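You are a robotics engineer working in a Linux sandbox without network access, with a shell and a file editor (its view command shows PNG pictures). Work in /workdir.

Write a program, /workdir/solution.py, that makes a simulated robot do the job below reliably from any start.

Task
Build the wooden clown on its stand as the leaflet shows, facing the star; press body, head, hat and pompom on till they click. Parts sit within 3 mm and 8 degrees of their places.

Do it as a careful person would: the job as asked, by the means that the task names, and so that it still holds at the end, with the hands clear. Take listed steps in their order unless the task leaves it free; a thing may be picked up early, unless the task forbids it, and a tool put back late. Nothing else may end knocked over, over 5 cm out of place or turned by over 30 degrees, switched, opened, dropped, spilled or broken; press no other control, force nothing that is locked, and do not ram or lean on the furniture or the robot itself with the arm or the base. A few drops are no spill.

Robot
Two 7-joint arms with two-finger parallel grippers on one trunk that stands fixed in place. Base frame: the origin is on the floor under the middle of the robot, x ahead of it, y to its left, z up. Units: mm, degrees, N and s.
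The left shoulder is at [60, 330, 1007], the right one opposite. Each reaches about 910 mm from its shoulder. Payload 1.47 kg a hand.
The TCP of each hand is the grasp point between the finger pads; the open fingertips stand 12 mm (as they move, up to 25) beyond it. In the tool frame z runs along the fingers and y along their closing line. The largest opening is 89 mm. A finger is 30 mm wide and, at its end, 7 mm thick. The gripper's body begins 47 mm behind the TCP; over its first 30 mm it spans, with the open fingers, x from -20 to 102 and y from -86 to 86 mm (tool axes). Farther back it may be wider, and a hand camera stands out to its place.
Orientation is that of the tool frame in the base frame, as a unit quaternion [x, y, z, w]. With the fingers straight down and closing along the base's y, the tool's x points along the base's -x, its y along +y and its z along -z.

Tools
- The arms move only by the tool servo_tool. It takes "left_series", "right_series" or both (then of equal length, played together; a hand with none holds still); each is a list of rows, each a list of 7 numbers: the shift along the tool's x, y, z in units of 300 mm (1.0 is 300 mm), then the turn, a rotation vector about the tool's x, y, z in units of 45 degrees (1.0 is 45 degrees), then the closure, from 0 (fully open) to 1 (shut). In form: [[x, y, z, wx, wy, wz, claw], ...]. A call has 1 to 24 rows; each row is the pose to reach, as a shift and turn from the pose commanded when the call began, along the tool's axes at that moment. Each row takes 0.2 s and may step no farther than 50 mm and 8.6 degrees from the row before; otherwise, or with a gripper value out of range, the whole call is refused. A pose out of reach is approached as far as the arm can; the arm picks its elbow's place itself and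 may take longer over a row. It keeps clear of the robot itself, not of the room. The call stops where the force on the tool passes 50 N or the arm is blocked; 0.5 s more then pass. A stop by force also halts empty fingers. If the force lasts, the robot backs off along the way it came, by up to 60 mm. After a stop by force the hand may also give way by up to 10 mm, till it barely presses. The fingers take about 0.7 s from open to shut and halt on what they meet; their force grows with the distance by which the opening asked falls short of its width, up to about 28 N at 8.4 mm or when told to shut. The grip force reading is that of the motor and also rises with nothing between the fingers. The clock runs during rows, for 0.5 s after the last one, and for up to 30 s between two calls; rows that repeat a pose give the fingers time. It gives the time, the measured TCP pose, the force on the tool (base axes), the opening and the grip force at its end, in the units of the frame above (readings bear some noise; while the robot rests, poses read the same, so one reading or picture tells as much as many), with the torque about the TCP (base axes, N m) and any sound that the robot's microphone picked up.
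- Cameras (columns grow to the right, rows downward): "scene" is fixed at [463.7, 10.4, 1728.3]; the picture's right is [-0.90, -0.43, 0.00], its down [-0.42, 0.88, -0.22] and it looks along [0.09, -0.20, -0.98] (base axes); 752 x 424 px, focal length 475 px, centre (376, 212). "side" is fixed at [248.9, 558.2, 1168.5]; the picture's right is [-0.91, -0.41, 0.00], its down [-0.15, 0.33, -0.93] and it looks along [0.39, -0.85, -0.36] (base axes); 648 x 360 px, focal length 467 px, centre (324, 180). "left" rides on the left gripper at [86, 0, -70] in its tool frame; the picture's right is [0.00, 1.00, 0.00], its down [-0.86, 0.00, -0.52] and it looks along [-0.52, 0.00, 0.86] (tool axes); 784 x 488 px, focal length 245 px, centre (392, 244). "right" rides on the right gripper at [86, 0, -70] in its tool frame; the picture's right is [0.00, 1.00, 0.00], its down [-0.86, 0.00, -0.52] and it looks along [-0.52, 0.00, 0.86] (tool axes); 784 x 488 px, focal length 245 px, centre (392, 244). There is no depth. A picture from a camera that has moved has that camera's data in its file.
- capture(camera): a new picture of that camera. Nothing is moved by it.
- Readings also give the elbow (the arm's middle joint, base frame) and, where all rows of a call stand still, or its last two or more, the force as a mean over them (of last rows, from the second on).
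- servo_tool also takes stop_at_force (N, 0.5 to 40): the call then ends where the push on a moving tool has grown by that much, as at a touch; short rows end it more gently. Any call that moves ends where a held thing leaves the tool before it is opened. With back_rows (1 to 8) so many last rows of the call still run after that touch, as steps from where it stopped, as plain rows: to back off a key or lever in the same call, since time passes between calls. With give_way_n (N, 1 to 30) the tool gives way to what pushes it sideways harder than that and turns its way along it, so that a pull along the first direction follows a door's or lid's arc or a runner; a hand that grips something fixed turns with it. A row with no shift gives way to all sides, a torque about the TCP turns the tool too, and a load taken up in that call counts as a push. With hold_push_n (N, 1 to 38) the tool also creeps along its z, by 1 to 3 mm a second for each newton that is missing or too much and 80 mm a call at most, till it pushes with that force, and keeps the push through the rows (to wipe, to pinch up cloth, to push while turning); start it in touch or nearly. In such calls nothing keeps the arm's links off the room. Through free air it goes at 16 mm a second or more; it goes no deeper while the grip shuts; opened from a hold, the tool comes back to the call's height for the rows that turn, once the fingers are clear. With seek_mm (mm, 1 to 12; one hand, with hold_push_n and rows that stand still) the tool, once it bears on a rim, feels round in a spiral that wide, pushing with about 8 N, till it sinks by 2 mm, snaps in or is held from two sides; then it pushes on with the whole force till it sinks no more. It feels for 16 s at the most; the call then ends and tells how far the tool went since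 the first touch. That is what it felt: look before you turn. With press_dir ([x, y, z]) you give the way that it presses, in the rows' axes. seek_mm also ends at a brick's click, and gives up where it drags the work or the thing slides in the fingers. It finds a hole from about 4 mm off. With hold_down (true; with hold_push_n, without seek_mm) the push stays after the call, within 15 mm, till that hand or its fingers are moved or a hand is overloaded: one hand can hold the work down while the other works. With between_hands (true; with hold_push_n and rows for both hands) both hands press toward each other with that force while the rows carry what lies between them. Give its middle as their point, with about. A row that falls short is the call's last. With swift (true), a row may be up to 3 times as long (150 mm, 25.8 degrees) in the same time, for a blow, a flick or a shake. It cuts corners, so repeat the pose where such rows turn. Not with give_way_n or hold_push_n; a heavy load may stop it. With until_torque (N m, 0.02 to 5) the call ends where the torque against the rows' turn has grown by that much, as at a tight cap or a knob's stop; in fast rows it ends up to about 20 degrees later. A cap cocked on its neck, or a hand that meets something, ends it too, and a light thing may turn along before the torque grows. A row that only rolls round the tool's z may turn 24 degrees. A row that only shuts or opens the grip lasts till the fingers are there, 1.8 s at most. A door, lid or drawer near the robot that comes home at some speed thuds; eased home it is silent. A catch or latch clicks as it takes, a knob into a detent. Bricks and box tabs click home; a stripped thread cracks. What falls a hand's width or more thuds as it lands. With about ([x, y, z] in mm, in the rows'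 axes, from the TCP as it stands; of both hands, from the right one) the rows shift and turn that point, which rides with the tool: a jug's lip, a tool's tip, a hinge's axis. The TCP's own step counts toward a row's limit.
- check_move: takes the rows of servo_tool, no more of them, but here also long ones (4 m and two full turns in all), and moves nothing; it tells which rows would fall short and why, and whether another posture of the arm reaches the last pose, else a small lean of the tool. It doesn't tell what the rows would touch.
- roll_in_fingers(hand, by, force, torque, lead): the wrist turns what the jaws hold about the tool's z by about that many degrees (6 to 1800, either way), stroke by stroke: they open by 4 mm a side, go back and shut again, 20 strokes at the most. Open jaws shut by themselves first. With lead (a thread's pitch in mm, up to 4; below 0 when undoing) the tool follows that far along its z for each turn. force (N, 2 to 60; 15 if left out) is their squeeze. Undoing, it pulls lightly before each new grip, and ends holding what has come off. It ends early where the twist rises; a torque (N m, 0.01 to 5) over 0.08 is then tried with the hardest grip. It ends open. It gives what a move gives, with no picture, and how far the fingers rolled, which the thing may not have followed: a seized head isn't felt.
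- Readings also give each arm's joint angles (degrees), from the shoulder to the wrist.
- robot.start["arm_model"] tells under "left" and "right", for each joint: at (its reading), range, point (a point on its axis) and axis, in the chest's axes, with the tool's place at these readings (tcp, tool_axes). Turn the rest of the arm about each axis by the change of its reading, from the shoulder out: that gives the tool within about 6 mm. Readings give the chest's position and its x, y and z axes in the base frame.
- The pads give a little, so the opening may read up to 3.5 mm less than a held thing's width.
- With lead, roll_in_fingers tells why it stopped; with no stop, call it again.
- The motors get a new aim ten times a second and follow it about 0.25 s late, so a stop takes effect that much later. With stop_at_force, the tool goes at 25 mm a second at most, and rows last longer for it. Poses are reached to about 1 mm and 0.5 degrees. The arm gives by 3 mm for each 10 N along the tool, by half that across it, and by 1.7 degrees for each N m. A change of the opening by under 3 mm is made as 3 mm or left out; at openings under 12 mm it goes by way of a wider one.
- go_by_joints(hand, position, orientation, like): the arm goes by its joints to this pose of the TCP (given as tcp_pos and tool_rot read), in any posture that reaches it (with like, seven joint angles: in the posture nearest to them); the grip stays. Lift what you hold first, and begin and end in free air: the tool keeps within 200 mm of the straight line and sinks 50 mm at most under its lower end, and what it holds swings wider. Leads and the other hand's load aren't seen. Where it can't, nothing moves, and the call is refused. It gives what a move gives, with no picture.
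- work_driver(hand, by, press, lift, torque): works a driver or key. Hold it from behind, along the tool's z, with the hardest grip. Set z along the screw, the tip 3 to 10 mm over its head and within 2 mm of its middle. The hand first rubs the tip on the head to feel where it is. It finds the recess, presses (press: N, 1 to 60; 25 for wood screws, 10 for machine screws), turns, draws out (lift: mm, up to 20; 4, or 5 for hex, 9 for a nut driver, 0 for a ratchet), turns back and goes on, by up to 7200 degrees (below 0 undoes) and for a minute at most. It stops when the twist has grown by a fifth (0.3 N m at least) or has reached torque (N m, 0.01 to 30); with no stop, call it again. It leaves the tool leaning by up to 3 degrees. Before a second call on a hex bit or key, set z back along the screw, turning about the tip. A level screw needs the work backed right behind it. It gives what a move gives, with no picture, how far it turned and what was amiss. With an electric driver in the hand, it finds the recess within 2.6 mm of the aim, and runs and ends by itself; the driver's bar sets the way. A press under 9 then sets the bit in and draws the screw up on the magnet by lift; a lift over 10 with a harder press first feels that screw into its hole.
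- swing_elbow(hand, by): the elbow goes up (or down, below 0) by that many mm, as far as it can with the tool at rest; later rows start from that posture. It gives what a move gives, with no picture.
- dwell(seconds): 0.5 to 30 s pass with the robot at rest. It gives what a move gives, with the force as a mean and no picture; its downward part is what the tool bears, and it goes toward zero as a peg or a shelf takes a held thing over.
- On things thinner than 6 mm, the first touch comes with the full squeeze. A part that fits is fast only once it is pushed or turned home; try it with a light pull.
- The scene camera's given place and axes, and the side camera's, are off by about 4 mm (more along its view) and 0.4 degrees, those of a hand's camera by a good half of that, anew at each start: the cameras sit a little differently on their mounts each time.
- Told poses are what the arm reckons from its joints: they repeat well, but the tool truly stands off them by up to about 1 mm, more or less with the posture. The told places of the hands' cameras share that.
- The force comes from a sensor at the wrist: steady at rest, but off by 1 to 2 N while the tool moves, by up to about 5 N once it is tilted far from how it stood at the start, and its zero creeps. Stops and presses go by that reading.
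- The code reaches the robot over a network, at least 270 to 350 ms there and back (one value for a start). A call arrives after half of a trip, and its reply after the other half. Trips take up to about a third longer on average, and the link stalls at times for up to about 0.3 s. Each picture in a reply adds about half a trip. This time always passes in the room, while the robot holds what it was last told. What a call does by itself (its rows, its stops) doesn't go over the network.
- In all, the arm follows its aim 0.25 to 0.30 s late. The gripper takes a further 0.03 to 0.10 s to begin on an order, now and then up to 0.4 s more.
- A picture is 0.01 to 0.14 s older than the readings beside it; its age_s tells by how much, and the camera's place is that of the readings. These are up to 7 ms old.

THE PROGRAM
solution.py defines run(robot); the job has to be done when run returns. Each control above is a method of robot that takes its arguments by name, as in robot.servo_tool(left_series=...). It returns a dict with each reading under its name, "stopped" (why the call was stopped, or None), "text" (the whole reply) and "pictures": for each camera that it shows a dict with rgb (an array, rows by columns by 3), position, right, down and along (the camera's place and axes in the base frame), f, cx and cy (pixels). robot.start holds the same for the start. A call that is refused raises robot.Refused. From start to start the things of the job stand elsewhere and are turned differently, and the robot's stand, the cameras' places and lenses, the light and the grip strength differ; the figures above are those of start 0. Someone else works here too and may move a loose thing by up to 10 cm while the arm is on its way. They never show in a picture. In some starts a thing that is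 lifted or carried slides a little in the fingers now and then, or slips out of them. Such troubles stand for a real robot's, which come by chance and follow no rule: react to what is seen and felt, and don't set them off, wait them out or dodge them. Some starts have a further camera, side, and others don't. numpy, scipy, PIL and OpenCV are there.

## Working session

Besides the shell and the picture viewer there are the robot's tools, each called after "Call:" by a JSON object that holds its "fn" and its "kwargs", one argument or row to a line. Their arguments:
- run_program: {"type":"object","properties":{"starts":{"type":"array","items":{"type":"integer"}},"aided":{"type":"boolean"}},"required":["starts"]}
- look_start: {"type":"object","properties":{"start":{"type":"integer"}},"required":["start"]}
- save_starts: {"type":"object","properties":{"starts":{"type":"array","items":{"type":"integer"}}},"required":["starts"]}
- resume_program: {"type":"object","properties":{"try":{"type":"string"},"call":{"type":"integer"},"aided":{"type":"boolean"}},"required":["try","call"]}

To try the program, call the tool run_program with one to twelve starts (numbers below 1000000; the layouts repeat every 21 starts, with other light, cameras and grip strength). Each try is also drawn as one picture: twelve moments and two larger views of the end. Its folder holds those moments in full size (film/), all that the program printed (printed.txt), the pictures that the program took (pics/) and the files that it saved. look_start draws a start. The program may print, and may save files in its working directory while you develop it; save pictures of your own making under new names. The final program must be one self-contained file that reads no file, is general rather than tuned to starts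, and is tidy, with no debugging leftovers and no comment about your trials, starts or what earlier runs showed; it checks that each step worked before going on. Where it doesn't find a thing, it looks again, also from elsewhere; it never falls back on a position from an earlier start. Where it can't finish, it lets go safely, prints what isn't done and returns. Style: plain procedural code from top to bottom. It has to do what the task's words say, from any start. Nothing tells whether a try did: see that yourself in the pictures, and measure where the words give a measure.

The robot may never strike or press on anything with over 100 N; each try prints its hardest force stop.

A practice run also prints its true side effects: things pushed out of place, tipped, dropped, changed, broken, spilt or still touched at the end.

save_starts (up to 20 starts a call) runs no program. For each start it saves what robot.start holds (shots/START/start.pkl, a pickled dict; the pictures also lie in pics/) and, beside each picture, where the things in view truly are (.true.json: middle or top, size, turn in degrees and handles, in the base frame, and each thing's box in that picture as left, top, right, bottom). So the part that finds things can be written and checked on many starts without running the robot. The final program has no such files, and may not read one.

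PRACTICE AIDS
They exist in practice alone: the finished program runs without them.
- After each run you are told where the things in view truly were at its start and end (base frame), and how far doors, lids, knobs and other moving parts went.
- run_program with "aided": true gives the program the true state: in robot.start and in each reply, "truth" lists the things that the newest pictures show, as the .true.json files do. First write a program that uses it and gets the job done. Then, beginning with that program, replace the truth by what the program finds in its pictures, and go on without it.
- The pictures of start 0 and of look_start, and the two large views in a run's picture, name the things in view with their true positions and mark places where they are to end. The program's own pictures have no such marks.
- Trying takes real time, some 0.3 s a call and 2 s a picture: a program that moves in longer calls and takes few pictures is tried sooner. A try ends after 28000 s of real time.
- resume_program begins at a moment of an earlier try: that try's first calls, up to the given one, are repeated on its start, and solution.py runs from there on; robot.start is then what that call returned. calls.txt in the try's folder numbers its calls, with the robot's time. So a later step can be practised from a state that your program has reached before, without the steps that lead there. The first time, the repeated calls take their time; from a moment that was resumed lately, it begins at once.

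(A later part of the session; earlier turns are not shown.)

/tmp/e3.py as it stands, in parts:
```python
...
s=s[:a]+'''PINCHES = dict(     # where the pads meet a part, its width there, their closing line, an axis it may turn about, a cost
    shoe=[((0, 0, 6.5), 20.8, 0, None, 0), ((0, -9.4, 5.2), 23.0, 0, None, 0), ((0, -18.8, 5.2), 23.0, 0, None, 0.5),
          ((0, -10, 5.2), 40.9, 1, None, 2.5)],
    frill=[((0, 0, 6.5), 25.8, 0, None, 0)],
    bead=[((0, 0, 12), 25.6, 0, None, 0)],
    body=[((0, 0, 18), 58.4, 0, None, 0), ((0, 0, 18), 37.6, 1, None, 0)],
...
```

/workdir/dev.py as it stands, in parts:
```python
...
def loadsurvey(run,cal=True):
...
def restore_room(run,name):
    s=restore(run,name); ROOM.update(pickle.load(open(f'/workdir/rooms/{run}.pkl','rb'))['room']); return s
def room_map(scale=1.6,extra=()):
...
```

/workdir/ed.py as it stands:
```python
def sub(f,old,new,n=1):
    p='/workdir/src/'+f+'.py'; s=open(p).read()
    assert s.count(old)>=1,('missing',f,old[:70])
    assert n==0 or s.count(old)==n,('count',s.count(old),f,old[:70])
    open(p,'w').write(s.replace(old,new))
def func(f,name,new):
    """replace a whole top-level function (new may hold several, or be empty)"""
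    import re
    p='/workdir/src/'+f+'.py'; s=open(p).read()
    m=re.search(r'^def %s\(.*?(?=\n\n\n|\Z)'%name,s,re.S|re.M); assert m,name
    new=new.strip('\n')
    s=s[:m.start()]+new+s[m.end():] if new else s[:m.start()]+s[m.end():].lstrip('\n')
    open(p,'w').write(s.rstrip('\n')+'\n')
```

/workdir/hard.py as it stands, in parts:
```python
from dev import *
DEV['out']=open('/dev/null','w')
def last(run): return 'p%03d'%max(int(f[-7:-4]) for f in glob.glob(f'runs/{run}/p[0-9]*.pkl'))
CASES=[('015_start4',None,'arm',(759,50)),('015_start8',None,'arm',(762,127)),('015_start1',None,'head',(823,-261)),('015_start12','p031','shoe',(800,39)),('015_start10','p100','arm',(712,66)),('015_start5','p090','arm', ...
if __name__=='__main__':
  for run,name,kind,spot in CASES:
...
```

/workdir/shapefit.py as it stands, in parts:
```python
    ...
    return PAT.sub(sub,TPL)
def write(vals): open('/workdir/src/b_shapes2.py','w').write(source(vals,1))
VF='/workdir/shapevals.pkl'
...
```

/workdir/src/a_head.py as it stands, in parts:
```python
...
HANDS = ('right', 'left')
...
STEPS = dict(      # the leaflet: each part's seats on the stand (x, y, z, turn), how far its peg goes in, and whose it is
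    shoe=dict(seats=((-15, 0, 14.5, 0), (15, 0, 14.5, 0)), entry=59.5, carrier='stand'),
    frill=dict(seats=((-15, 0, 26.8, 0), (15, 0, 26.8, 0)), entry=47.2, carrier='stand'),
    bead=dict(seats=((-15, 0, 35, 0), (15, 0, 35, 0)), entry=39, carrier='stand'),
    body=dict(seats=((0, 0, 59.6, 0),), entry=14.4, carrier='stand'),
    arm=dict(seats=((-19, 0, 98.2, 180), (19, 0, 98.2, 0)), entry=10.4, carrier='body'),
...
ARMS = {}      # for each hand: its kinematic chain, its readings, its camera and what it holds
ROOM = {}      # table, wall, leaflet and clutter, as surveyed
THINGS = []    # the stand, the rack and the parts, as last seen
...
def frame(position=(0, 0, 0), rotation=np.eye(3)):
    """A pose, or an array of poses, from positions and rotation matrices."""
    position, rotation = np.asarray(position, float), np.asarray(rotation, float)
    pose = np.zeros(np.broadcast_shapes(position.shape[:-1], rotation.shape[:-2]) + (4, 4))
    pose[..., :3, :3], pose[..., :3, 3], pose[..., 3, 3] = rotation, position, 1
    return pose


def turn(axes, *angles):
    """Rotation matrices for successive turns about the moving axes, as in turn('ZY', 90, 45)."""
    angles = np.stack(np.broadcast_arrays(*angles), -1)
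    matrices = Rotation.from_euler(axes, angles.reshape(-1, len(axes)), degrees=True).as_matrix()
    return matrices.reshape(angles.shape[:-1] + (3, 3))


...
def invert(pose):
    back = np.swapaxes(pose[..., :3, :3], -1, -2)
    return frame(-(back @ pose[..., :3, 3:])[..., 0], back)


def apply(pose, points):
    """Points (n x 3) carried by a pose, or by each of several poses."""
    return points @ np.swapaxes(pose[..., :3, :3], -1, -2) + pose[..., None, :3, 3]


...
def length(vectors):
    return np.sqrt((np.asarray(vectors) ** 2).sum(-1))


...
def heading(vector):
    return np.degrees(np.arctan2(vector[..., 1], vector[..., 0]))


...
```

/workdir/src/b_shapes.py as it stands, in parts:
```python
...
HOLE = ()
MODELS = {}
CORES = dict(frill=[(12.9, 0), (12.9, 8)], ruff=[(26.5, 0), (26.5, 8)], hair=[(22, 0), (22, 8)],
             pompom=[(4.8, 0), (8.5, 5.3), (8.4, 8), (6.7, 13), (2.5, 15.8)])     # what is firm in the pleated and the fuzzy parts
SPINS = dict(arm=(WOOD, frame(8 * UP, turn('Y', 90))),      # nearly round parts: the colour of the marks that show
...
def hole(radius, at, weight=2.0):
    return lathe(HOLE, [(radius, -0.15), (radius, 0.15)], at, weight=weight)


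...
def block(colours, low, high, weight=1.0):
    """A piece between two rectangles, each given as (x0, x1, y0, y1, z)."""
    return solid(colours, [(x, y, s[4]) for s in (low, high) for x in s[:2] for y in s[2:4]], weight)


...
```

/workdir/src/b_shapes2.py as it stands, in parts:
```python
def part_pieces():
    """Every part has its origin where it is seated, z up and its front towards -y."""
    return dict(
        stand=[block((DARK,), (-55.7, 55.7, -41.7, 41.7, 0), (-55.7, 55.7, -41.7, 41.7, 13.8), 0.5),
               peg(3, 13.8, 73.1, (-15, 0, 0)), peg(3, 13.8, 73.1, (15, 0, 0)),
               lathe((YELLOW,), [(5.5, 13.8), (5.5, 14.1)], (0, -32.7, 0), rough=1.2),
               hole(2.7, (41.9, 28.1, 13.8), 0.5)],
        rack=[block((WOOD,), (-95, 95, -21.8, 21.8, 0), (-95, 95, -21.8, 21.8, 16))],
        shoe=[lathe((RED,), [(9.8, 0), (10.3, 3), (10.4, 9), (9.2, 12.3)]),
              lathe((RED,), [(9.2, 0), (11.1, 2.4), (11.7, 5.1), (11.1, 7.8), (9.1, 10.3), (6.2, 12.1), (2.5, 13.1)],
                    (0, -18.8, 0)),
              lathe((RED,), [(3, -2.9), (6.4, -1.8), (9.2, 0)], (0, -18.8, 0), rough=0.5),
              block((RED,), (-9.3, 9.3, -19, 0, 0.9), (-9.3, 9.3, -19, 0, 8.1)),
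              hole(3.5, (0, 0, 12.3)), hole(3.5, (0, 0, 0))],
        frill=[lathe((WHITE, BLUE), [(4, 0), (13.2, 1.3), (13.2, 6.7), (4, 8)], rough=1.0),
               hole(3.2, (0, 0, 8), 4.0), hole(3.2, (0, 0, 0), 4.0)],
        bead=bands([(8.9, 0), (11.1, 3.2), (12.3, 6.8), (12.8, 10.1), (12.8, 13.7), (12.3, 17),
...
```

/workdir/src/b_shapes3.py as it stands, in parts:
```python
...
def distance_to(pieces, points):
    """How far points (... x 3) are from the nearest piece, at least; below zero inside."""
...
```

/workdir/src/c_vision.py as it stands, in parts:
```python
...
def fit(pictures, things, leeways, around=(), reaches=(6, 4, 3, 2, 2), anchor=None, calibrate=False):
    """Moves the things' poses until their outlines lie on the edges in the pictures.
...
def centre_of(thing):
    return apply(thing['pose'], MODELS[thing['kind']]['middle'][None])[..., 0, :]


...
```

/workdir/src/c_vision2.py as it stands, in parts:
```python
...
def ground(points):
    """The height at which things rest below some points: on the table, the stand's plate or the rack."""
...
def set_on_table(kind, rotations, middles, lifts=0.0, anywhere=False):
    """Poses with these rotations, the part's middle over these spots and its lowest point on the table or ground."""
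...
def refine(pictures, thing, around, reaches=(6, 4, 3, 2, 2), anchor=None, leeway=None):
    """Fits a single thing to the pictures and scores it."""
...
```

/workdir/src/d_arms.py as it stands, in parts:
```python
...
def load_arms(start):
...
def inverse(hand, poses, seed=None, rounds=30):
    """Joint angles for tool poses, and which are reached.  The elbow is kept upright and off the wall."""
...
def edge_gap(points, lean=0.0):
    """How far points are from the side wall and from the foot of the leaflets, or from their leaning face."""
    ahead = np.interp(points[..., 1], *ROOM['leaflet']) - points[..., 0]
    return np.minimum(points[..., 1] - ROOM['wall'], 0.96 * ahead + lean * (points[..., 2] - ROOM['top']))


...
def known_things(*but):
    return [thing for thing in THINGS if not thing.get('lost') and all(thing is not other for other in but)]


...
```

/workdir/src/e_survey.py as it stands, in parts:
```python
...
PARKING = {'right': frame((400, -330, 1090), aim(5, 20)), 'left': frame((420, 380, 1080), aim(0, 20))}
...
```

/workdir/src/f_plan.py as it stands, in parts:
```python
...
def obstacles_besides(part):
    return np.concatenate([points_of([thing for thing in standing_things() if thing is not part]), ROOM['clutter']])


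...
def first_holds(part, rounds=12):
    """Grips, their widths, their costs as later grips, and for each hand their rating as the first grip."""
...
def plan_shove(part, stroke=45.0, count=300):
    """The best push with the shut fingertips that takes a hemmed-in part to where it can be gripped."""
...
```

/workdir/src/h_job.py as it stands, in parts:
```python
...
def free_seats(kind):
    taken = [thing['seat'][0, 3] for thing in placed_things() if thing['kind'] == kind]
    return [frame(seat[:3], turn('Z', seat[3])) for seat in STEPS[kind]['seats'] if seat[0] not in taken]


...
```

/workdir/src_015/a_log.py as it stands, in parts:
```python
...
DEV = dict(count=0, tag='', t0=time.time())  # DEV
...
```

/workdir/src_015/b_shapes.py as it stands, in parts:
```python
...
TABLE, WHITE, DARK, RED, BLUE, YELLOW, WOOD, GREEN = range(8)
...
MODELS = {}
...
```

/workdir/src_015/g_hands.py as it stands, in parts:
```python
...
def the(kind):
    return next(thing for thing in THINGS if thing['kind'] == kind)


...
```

View /tmp/a.png

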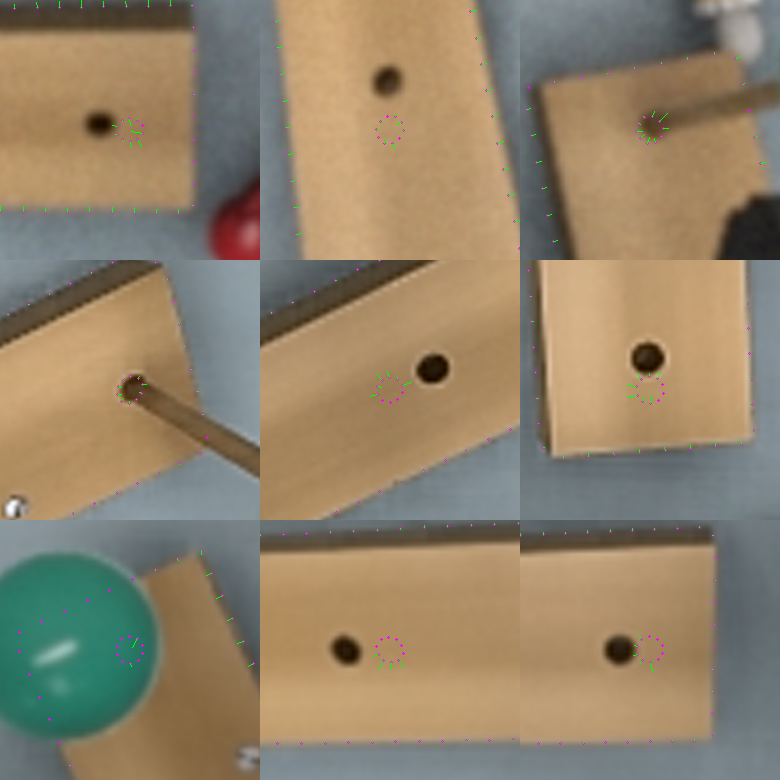

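```bash
cd /workdir && cat > e.py <<'E'
from ed import *
sub('b_shapes2',"""        rack=[block((WOOD,), (-95, 95, -21.8, 21.8, 0), (-95, 95, -21.8, 21.8, 16))],""","""        rack=[block((WOOD,), (-95, 95, -21.8, 21.8, 0), (-95, 95, -21.8, 21.8, 16))]
        + [hole(3.1, (x, 0, 16)) for x in RACK_HOLES[1:]],""")
sub('b_shapes',"MODELS = {}\n","MODELS = {}\nRACK_HOLES = (82, 10, -75)       # along the rack; the balloon comes in the first\n")
E
./py e.py; cat > v.py <<'E'
from dev import *
DEV['out']=open('/dev/null','w')
for run in ('015_start4','015_start8','015_start1','015_start0','015_start6'):
    d=pickle.load(open(f'rooms/{run}.pkl','rb')); 
    ps,tr=loadsurvey(run,cal=False); ROOM.update(d['room']); THINGS[:]=d['things']
    for h in HANDS: ARMS[h]['mount']=d['mounts'][h]
    for p in ps: p['pose']=p['told']@ARMS[p['hand']]['mount']
    rack=the('rack'); out=[]
    for a in (0,180):
        r=refine(ps,dict(rack,pose=rack['pose']@frame(rotation=turn('Z',a))),known_things(rack)); out.append((heading(r['pose'][:3,0]).round(1),r['pose'][:3,3].round(1),round(r['support'],3),round(r['score'],3)))
        if abs(heading(r['pose'][:3,0]))<90:
            for x in (10,-75):
                MODELS['h']=dict(pieces=[hole(3.1,(0,0,0))],middle=np.zeros(3))
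                h=dict(kind='h',pose=r['pose']@frame((x,0,16))); fit(ps,[h],[(np.eye(3),(3,3,.2),(.1,.1,.1))],known_things(rack)); out.append((invert(r['pose'])@h['pose'][:,3])[:3].round(1))
    print(run,out)
E
./py v.py
cat > bench.py <<'E'
from dev import *
DEV['out']=open('/dev/null','w')
ORDER=[k for k in STEPS for _ in STEPS[k]['seats']]
def stage(run,i):
    d=pickle.load(open(f'rooms/{run}.pkl','rb')); load_arms(pickle.load(open('/workdir/shots/%d/start.pkl'%(int(run.split('start')[1])%21%20),'rb')))
    ROOM.update(d['room']); THINGS[:]=[dict(t) for t in d['things']]
    for h in HANDS: ARMS[h]['parked']=ARMS[h]['joints']=inverse(h,PARKING[h])[0][0]; ARMS[h]['pose']=PARKING[h]
    r=the('rack')
    if r['pose'][0,0]<0: r['pose']=r['pose']@frame(rotation=turn('Z',180))
    for k in ORDER[:i]:
        p=next(t for t in THINGS if t['kind']==k and 'seat' not in t); s=free_seats(k)[0]; p.update(seat=s,pose=the('stand')['pose']@s,fault=None)
    return next(t for t in THINGS if t['kind']==ORDER[i] and 'seat' not in t)
def drop(part,rng):
    k=part['kind']; obs=obstacles_besides(part); m=MODELS[k]
    while True:
        spot=np.array([rng.uniform(505,850),rng.uniform(ROOM['wall']+30,ROOM['wall']+730),0])
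        pose=set_on_table(k,turn('Z',rng.uniform(0,360))@m['rests'][rng.integers(len(m['rests']))],spot)
        pts=apply(pose,m['hull'])
        if edge_gap(pts).min()>1 and distance_to(m['core'],apply(invert(pose),obs[length(obs-centre_of(dict(kind=k,pose=pose)))<100])).min(initial=9)>0.5 and ground(pts).max()<741: part['pose']=pose; return
def best(part): return min(p[0].min() for p in first_holds(part)[3].values())
if __name__=='__main__':
    rng=np.random.default_rng(int(sys.argv[1])); res=[]
    for n in range(int(sys.argv[2])):
        run='015_start%d'%rng.choice([0,1,2,3,4,5,6,7,8,9,10,12]); i=rng.integers(14); part=stage(run,i); drop(part,rng)
        how='pick' if np.isfinite(best(part)) else None
        b=the('balloon'); b0=b['pose']
        for x in RACK_HOLES[1:]:
            if not how and length((centre_of(b)-centre_of(part))[:2])<200:
                b['pose']=the('rack')['pose']@frame((x,0,3))
                if np.isfinite(best(part)): how='replant'
                b['pose']=b0
        if not how:
            try: plan_shove(part); how='shove'
            except Setback: how='none'
        res.append((run,i,part['kind'],part['pose'],how))
        if how!='pick': print(run,part['kind'],centre_of(part).round(),'rack y %.0f'%the('rack')['pose'][1,3],'stand',centre_of(the('stand'))[:2].round(),how,flush=True)
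    pickle.dump(res,open('/tmp/bench%s.pkl'%sys.argv[1],'wb'))
E
(timeout 560 ./py bench.py 1 130 > /tmp/b1.txt 2>&1 &); timeout 540 ./py bench.py 2 130 > /tmp/b2.txt 2>&1; sleep 10; cat /tmp/b1.txt /tmp/b2.txt | sed 's/015_start//; s/  */ /g'
```

```text
015_start4 [(np.float64(0.1), array([639.6,  70.6, 740. ]), np.float64(0.985), np.float64(1.907)), array([10., -0., 16.]), array([-75. ,   0.1,  16. ]), (np.float64(-179.9), array([639.7,  70.6, 740.1]), np.float64(0.865), np.float64(1.774))]
015_start8 [(np.float64(-180.0), array([639.8, 120. , 739.9]), np.float64(0.863), np.float64(1.797)), (np.float64(0.0), array([639.7, 120. , 739.9]), np.float64(0.992), np.float64(1.932)), array([10. , -0.1, 16. ]), array([-74.8,  -0.1,  16. ])]
015_start1 [(np.float64(179.9), array([640.4,  20.2, 739.9]), np.float64(0.855), np.float64(1.79)), (np.float64(-0.1), array([640.3,  20.2, 739.9]), np.float64(0.988), np.float64(1.951)), array([10. , -0.1, 16. ]), array([-75.,   0.,  16.])]
015_start0 [(np.float64(-0.1), array([639.9,  19.6, 739.9]), np.float64(0.981), np.float64(1.941)), array([10., -0., 16.]), array([-75.1,   0.3,  16. ]), (np.float64(179.9), array([640. ,  19.6, 739.9]), np.float64(0.862), np.float64(1.774))]
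015_start6 [(np.float64(-0.0), array([639.1, 119.9, 739.9]), np.float64(0.987), np.float64(1.91)), array([10. , -0.2, 16. ]), array([-75. ,  -0.1,  16. ]), (np.float64(180.0), array([639.2, 119.8, 740. ]), np.float64(0.854), np.float64(1.76))]
12 frill [720. -14. 744.] rack y 21 stand [ 700. -144.] replant
3 hair [824. -43. 744.] rack y 70 stand [700. -95.] replant
4 hat [838. 26. 750.] rack y 71 stand [ 697. -105.] replant
3 shoe [783. 69. 751.] rack y 70 stand [700. -95.] replant
5 arm [759. 158. 748.] rack y 119 stand [669. -18.] replant
12 ruff [790. 19. 744.] rack y 21 stand [ 700. -144.] replant
6 arm [794. 7. 747.] rack y 120 stand [725. -88.] replant
6 hair [827. -23. 744.] rack y 120 stand [725. -88.] none
7 frill [827. 84. 744.] rack y 70 stand [631. -71.] replant
9 shoe [789. 48. 747.] rack y 119 stand [706. -53.] replant
5 frill [661. 155. 744.] rack y 119 stand [669. -18.] none
```

```bash
cd /workdir && ls && wc -l src/*.py && cat src/a_head.py
```

```text
ba_dev.py
bench.py
build.py
calfit.py
crop.py
crops.py
dev.py
e.py
e1.py
e2.py
e3.py
e4.py
e5.py
ed.py
geo.py
groups.py
hard.py
kin.py
lg
lib0.py
lib1.py
mkroom.py
mont.py
pics
pom.py
py
rooms
runs
shapefit.py
shapes.tpl
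shapevals.pkl
shots
show_truth.py
solution.py
src
src_014
src_015
start0
tp.py
v.py
when.py
x_collect.py
x_survey.py
   112 src/a_head.py
    28 src/a_log.py
    62 src/b_shapes.py
    43 src/b_shapes2.py
    90 src/b_shapes3.py
   300 src/c_vision.py
   264 src/c_vision2.py
   428 src/d_arms.py
   198 src/e_survey.py
   363 src/f_plan.py
   633 src/g_hands.py
   103 src/h_job.py
  2624 total
"""Builds the wooden clown on its stand.

The hand cameras survey the table and calibrate themselves, and a model of every part is fitted
to the pictures.  Each part is then picked up, passed to the other hand or set down again where
the first grip does not suit its place, lined up over its peg while the free hand watches,
lowered by feel, pressed home if it clicks, and checked.

Units are mm, degrees and N.  A pose is a 4 x 4 matrix in the base frame.
"""
import cv2
import numpy as np
from scipy import ndimage
from scipy.sparse.csgraph import dijkstra
from scipy.spatial import ConvexHull, KDTree
from scipy.spatial.transform import Rotation

HANDS = ('right', 'left')
OTHER = {'right': 'left', 'left': 'right'}
FULL_OPENING = 88.9
UP = np.array([0.0, 0.0, 1.0])
RNG = np.random.default_rng(0)

STEPS = dict(      # the leaflet: each part's seats on the stand (x, y, z, turn), how far its peg goes in, and whose it is
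    shoe=dict(seats=((-15, 0, 14.5, 0), (15, 0, 14.5, 0)), entry=59.5, carrier='stand'),
    frill=dict(seats=((-15, 0, 26.8, 0), (15, 0, 26.8, 0)), entry=47.2, carrier='stand'),
    bead=dict(seats=((-15, 0, 35, 0), (15, 0, 35, 0)), entry=39, carrier='stand'),
    body=dict(seats=((0, 0, 59.6, 0),), entry=14.4, carrier='stand'),
    arm=dict(seats=((-19, 0, 98.2, 180), (19, 0, 98.2, 0)), entry=10.4, carrier='body'),
    ruff=dict(seats=((0, 0, 113, 0),), entry=22.5, carrier='body'),
    head=dict(seats=((0, 0, 122.4, 0),), entry=13.2, carrier='body'),
    hair=dict(seats=((0, 0, 162.4, 0),), entry=20, carrier='head'),
    hat=dict(seats=((0, 0, 170.6, 0),), entry=11.8, carrier='head'),
    pompom=dict(seats=((0, 0, 196.6, 0),), entry=7, carrier='hat'),
    balloon=dict(seats=((42, 28, 2, 0),), entry=12, carrier='stand'))
CLICKING = dict(body=(52.8, 8), head=(39.9, 5.8), hat=(25.9, 5), pompom=(16, 0))   # top face and width of the peg on it
LOOSE = ('shoe', 'frill', 'bead', 'ruff', 'hair', 'balloon')
ROUND = ('frill', 'bead', 'ruff', 'hair', 'hat', 'pompom', 'balloon')
TWO_SIDED = ('frill', 'bead', 'ruff', 'hair')

LINK = {}      # the robot, and how many clicks it has heard
ARMS = {}      # for each hand: its kinematic chain, its readings, its camera and what it holds
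ROOM = {}      # table, wall, leaflet and clutter, as surveyed
THINGS = []    # the stand, the rack and the parts, as last seen


# ---------------------------------------------------------------- poses

def frame(position=(0, 0, 0), rotation=np.eye(3)):
    """A pose, or an array of poses, from positions and rotation matrices."""
    position, rotation = np.asarray(position, float), np.asarray(rotation, float)
    pose = np.zeros(np.broadcast_shapes(position.shape[:-1], rotation.shape[:-2]) + (4, 4))
    pose[..., :3, :3], pose[..., :3, 3], pose[..., 3, 3] = rotation, position, 1
    return pose


def turn(axes, *angles):
    """Rotation matrices for successive turns about the moving axes, as in turn('ZY', 90, 45)."""
    angles = np.stack(np.broadcast_arrays(*angles), -1)
    matrices = Rotation.from_euler(axes, angles.reshape(-1, len(axes)), degrees=True).as_matrix()
    return matrices.reshape(angles.shape[:-1] + (3, 3))


def from_vector(vector):
    return Rotation.from_rotvec(vector, degrees=True).as_matrix()


def to_vector(rotation):
    return Rotation.from_matrix(rotation).as_rotvec(degrees=True)


def invert(pose):
    back = np.swapaxes(pose[..., :3, :3], -1, -2)
    return frame(-(back @ pose[..., :3, 3:])[..., 0], back)


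def apply(pose, points):
    """Points (n x 3) carried by a pose, or by each of several poses."""
    return points @ np.swapaxes(pose[..., :3, :3], -1, -2) + pose[..., None, :3, 3]


def shifted(pose, shift):
    return frame(pose[..., :3, 3] + shift, pose[..., :3, :3])


def backed(tools, distance):
    return shifted(tools, -distance * tools[..., :3, 2])


def length(vectors):
    return np.sqrt((np.asarray(vectors) ** 2).sum(-1))


def unit(vectors):
    return vectors / (length(vectors)[..., None] + 1e-12)


def angle_between(a, b):
    return np.degrees(np.arccos(np.clip((unit(a) * unit(b)).sum(-1), -1, 1)))


def swing_between(a, b):
    """The least turn that takes one direction to another."""
    return from_vector(unit(np.cross(a, b)) * angle_between(a, b)[..., None])


def heading(vector):
    return np.degrees(np.arctan2(vector[..., 1], vector[..., 0]))


def aim(azimuth, tilt, roll=0.0):
    """Tool axes with the fingers tilted from straight down towards an azimuth; camera uppermost at no roll."""
    return turn('ZY', azimuth, -np.asarray(tilt)) @ np.diag([1.0, -1.0, -1.0]) @ turn('Z', roll)
```

```bash
cd /workdir && cat src/h_job.py
```

```text
# ---------------------------------------------------------------- the job

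ACTIONS = {'pick': pick, 'pass': pass_over, 'set down': set_down, 'mount': mount, 'shove': shove}


def free_seats(kind):
    taken = [thing['seat'][0, 3] for thing in placed_things() if thing['kind'] == kind]
    return [frame(seat[:3], turn('Z', seat[3])) for seat in STEPS[kind]['seats'] if seat[0] not in taken]


def unfinished(kind):
    """The parts of a kind that are still to be worked on, the most pressing first."""
    parts = [thing for thing in THINGS if thing['kind'] == kind
             and ('seat' not in thing or thing['fault'] and thing.get('corrections', 0) + thing.get('searches', 0) < 5)]
    return sorted(parts, key=lambda part: (not holder_of(part), 'seat' not in part, part.get('setbacks', 0) // 3,
                                           not part.get('fallen'), not part.get('lost')))


def advance(part):
    """Does the next thing that a part needs."""
    kind, stand = part['kind'], the('stand')
    if stand.get('lost'):
        return find_again(stand)
    if part.get('lost'):
        return find_again(part)
    if 'seat' in part:
        return put_right(part)
    hand = holder_of(part)
    doubtful = kind in MARKED or part.get('fallen') or part['score'] < SURE[kind]
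    if doubtful and not part.get('looked') and not hand:
        return inspect(part)
    failures = part.get('setbacks', 0) - ARMS[hand]['since'] if hand else 0
    seats = [place_of(kind, seat) for seat in free_seats(kind)]
    moves = plan_moves(part, seats, failures > 2) if (failures < 6 if hand else part.get('misses', 0) < 4) else []
    if not moves and hand:
        return put_away(hand)
    if not moves and not part.get('looked'):
        return inspect(part)
    for move in moves or [plan_shove(part)]:
        DEV['tag'] = kind + ' ' + move['action']; log('==', DEV['tag'], move['hand'], 'tilt %.0f' % angle_between((move.get('place', np.eye(4)) @ move.get('grip', move.get('tool')))[:3, 2], -UP), 'width', move.get('width'))  # DEV
        ACTIONS[move['action']](part, move)
    for arm in ARMS.values():
        arm['barred'] = []


def do_step(kind):
    """Works on the parts of one step of the leaflet; tells whether they all sit as they should."""
    for _ in range(15 + 12 * len(STEPS[kind]['seats'])):
        if not unfinished(kind) or any(thing.get('lost') and thing.get('searches', 0) > 1
                                       for thing in unfinished(kind) + [the('stand')]):
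            break
        part = unfinished(kind)[0]
        try:
            advance(part)
        except Setback as setback:
            log('SETBACK', setback)  # DEV
            print(setback)
            DEV['setbacks'] = DEV.get('setbacks', 0) + 1  # DEV
            if DEV['setbacks'] > 22 or LINK['time'] > 3300: return False  # DEV
            part['setbacks'] = part.get('setbacks', 0) + 1
        except Exception:  # DEV
            import traceback; log('EXCEPTION', traceback.format_exc()); print(traceback.format_exc()[-300:])  # DEV
            DEV['setbacks'] = DEV.get('setbacks', 0) + 5  # DEV
            if DEV['setbacks'] > 22: return False  # DEV
    return not unfinished(kind)


def check_clown():
    """Looks the finished clown over for parts that have been turned or knocked off since they were placed."""
    DEV['tag'] = 'check'  # DEV
    parts = [part for part in placed_things() if part['kind'] in ('shoe', 'arm', 'head', 'pompom', 'balloon')]
    pictures = views_of(centre_of(the('body')), (70, 70, 45), placed_things())
    for part in parts if pictures else []:
        part['corrections'] = 1
        judge_seat(part, pictures)


def clear_hands():
    for hand in HANDS:
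        try:
            put_away(hand)
            park(hand)
        except Setback as setback:
            print(setback)


def run(robot):
    LINK['robot'] = robot
    build_models()
    build_colour_table()
    load_arms(robot.start)
    try:
        survey(robot.start)
        if all(do_step(kind) for kind in STEPS):
            check_clown()
            all(do_step(kind) for kind in STEPS)
    except Setback as setback:
        print(setback)
    clear_hands()
    left = [thing for thing in THINGS if thing['kind'] in STEPS and ('seat' not in thing or thing['fault'])]
    for part in left:
        print('not done: the %s %s' % (part['kind'], part['fault'] if 'seat' in part else 'is not mounted'))
    print('the clown is built' if THINGS and not left else 'the clown is not finished')
```

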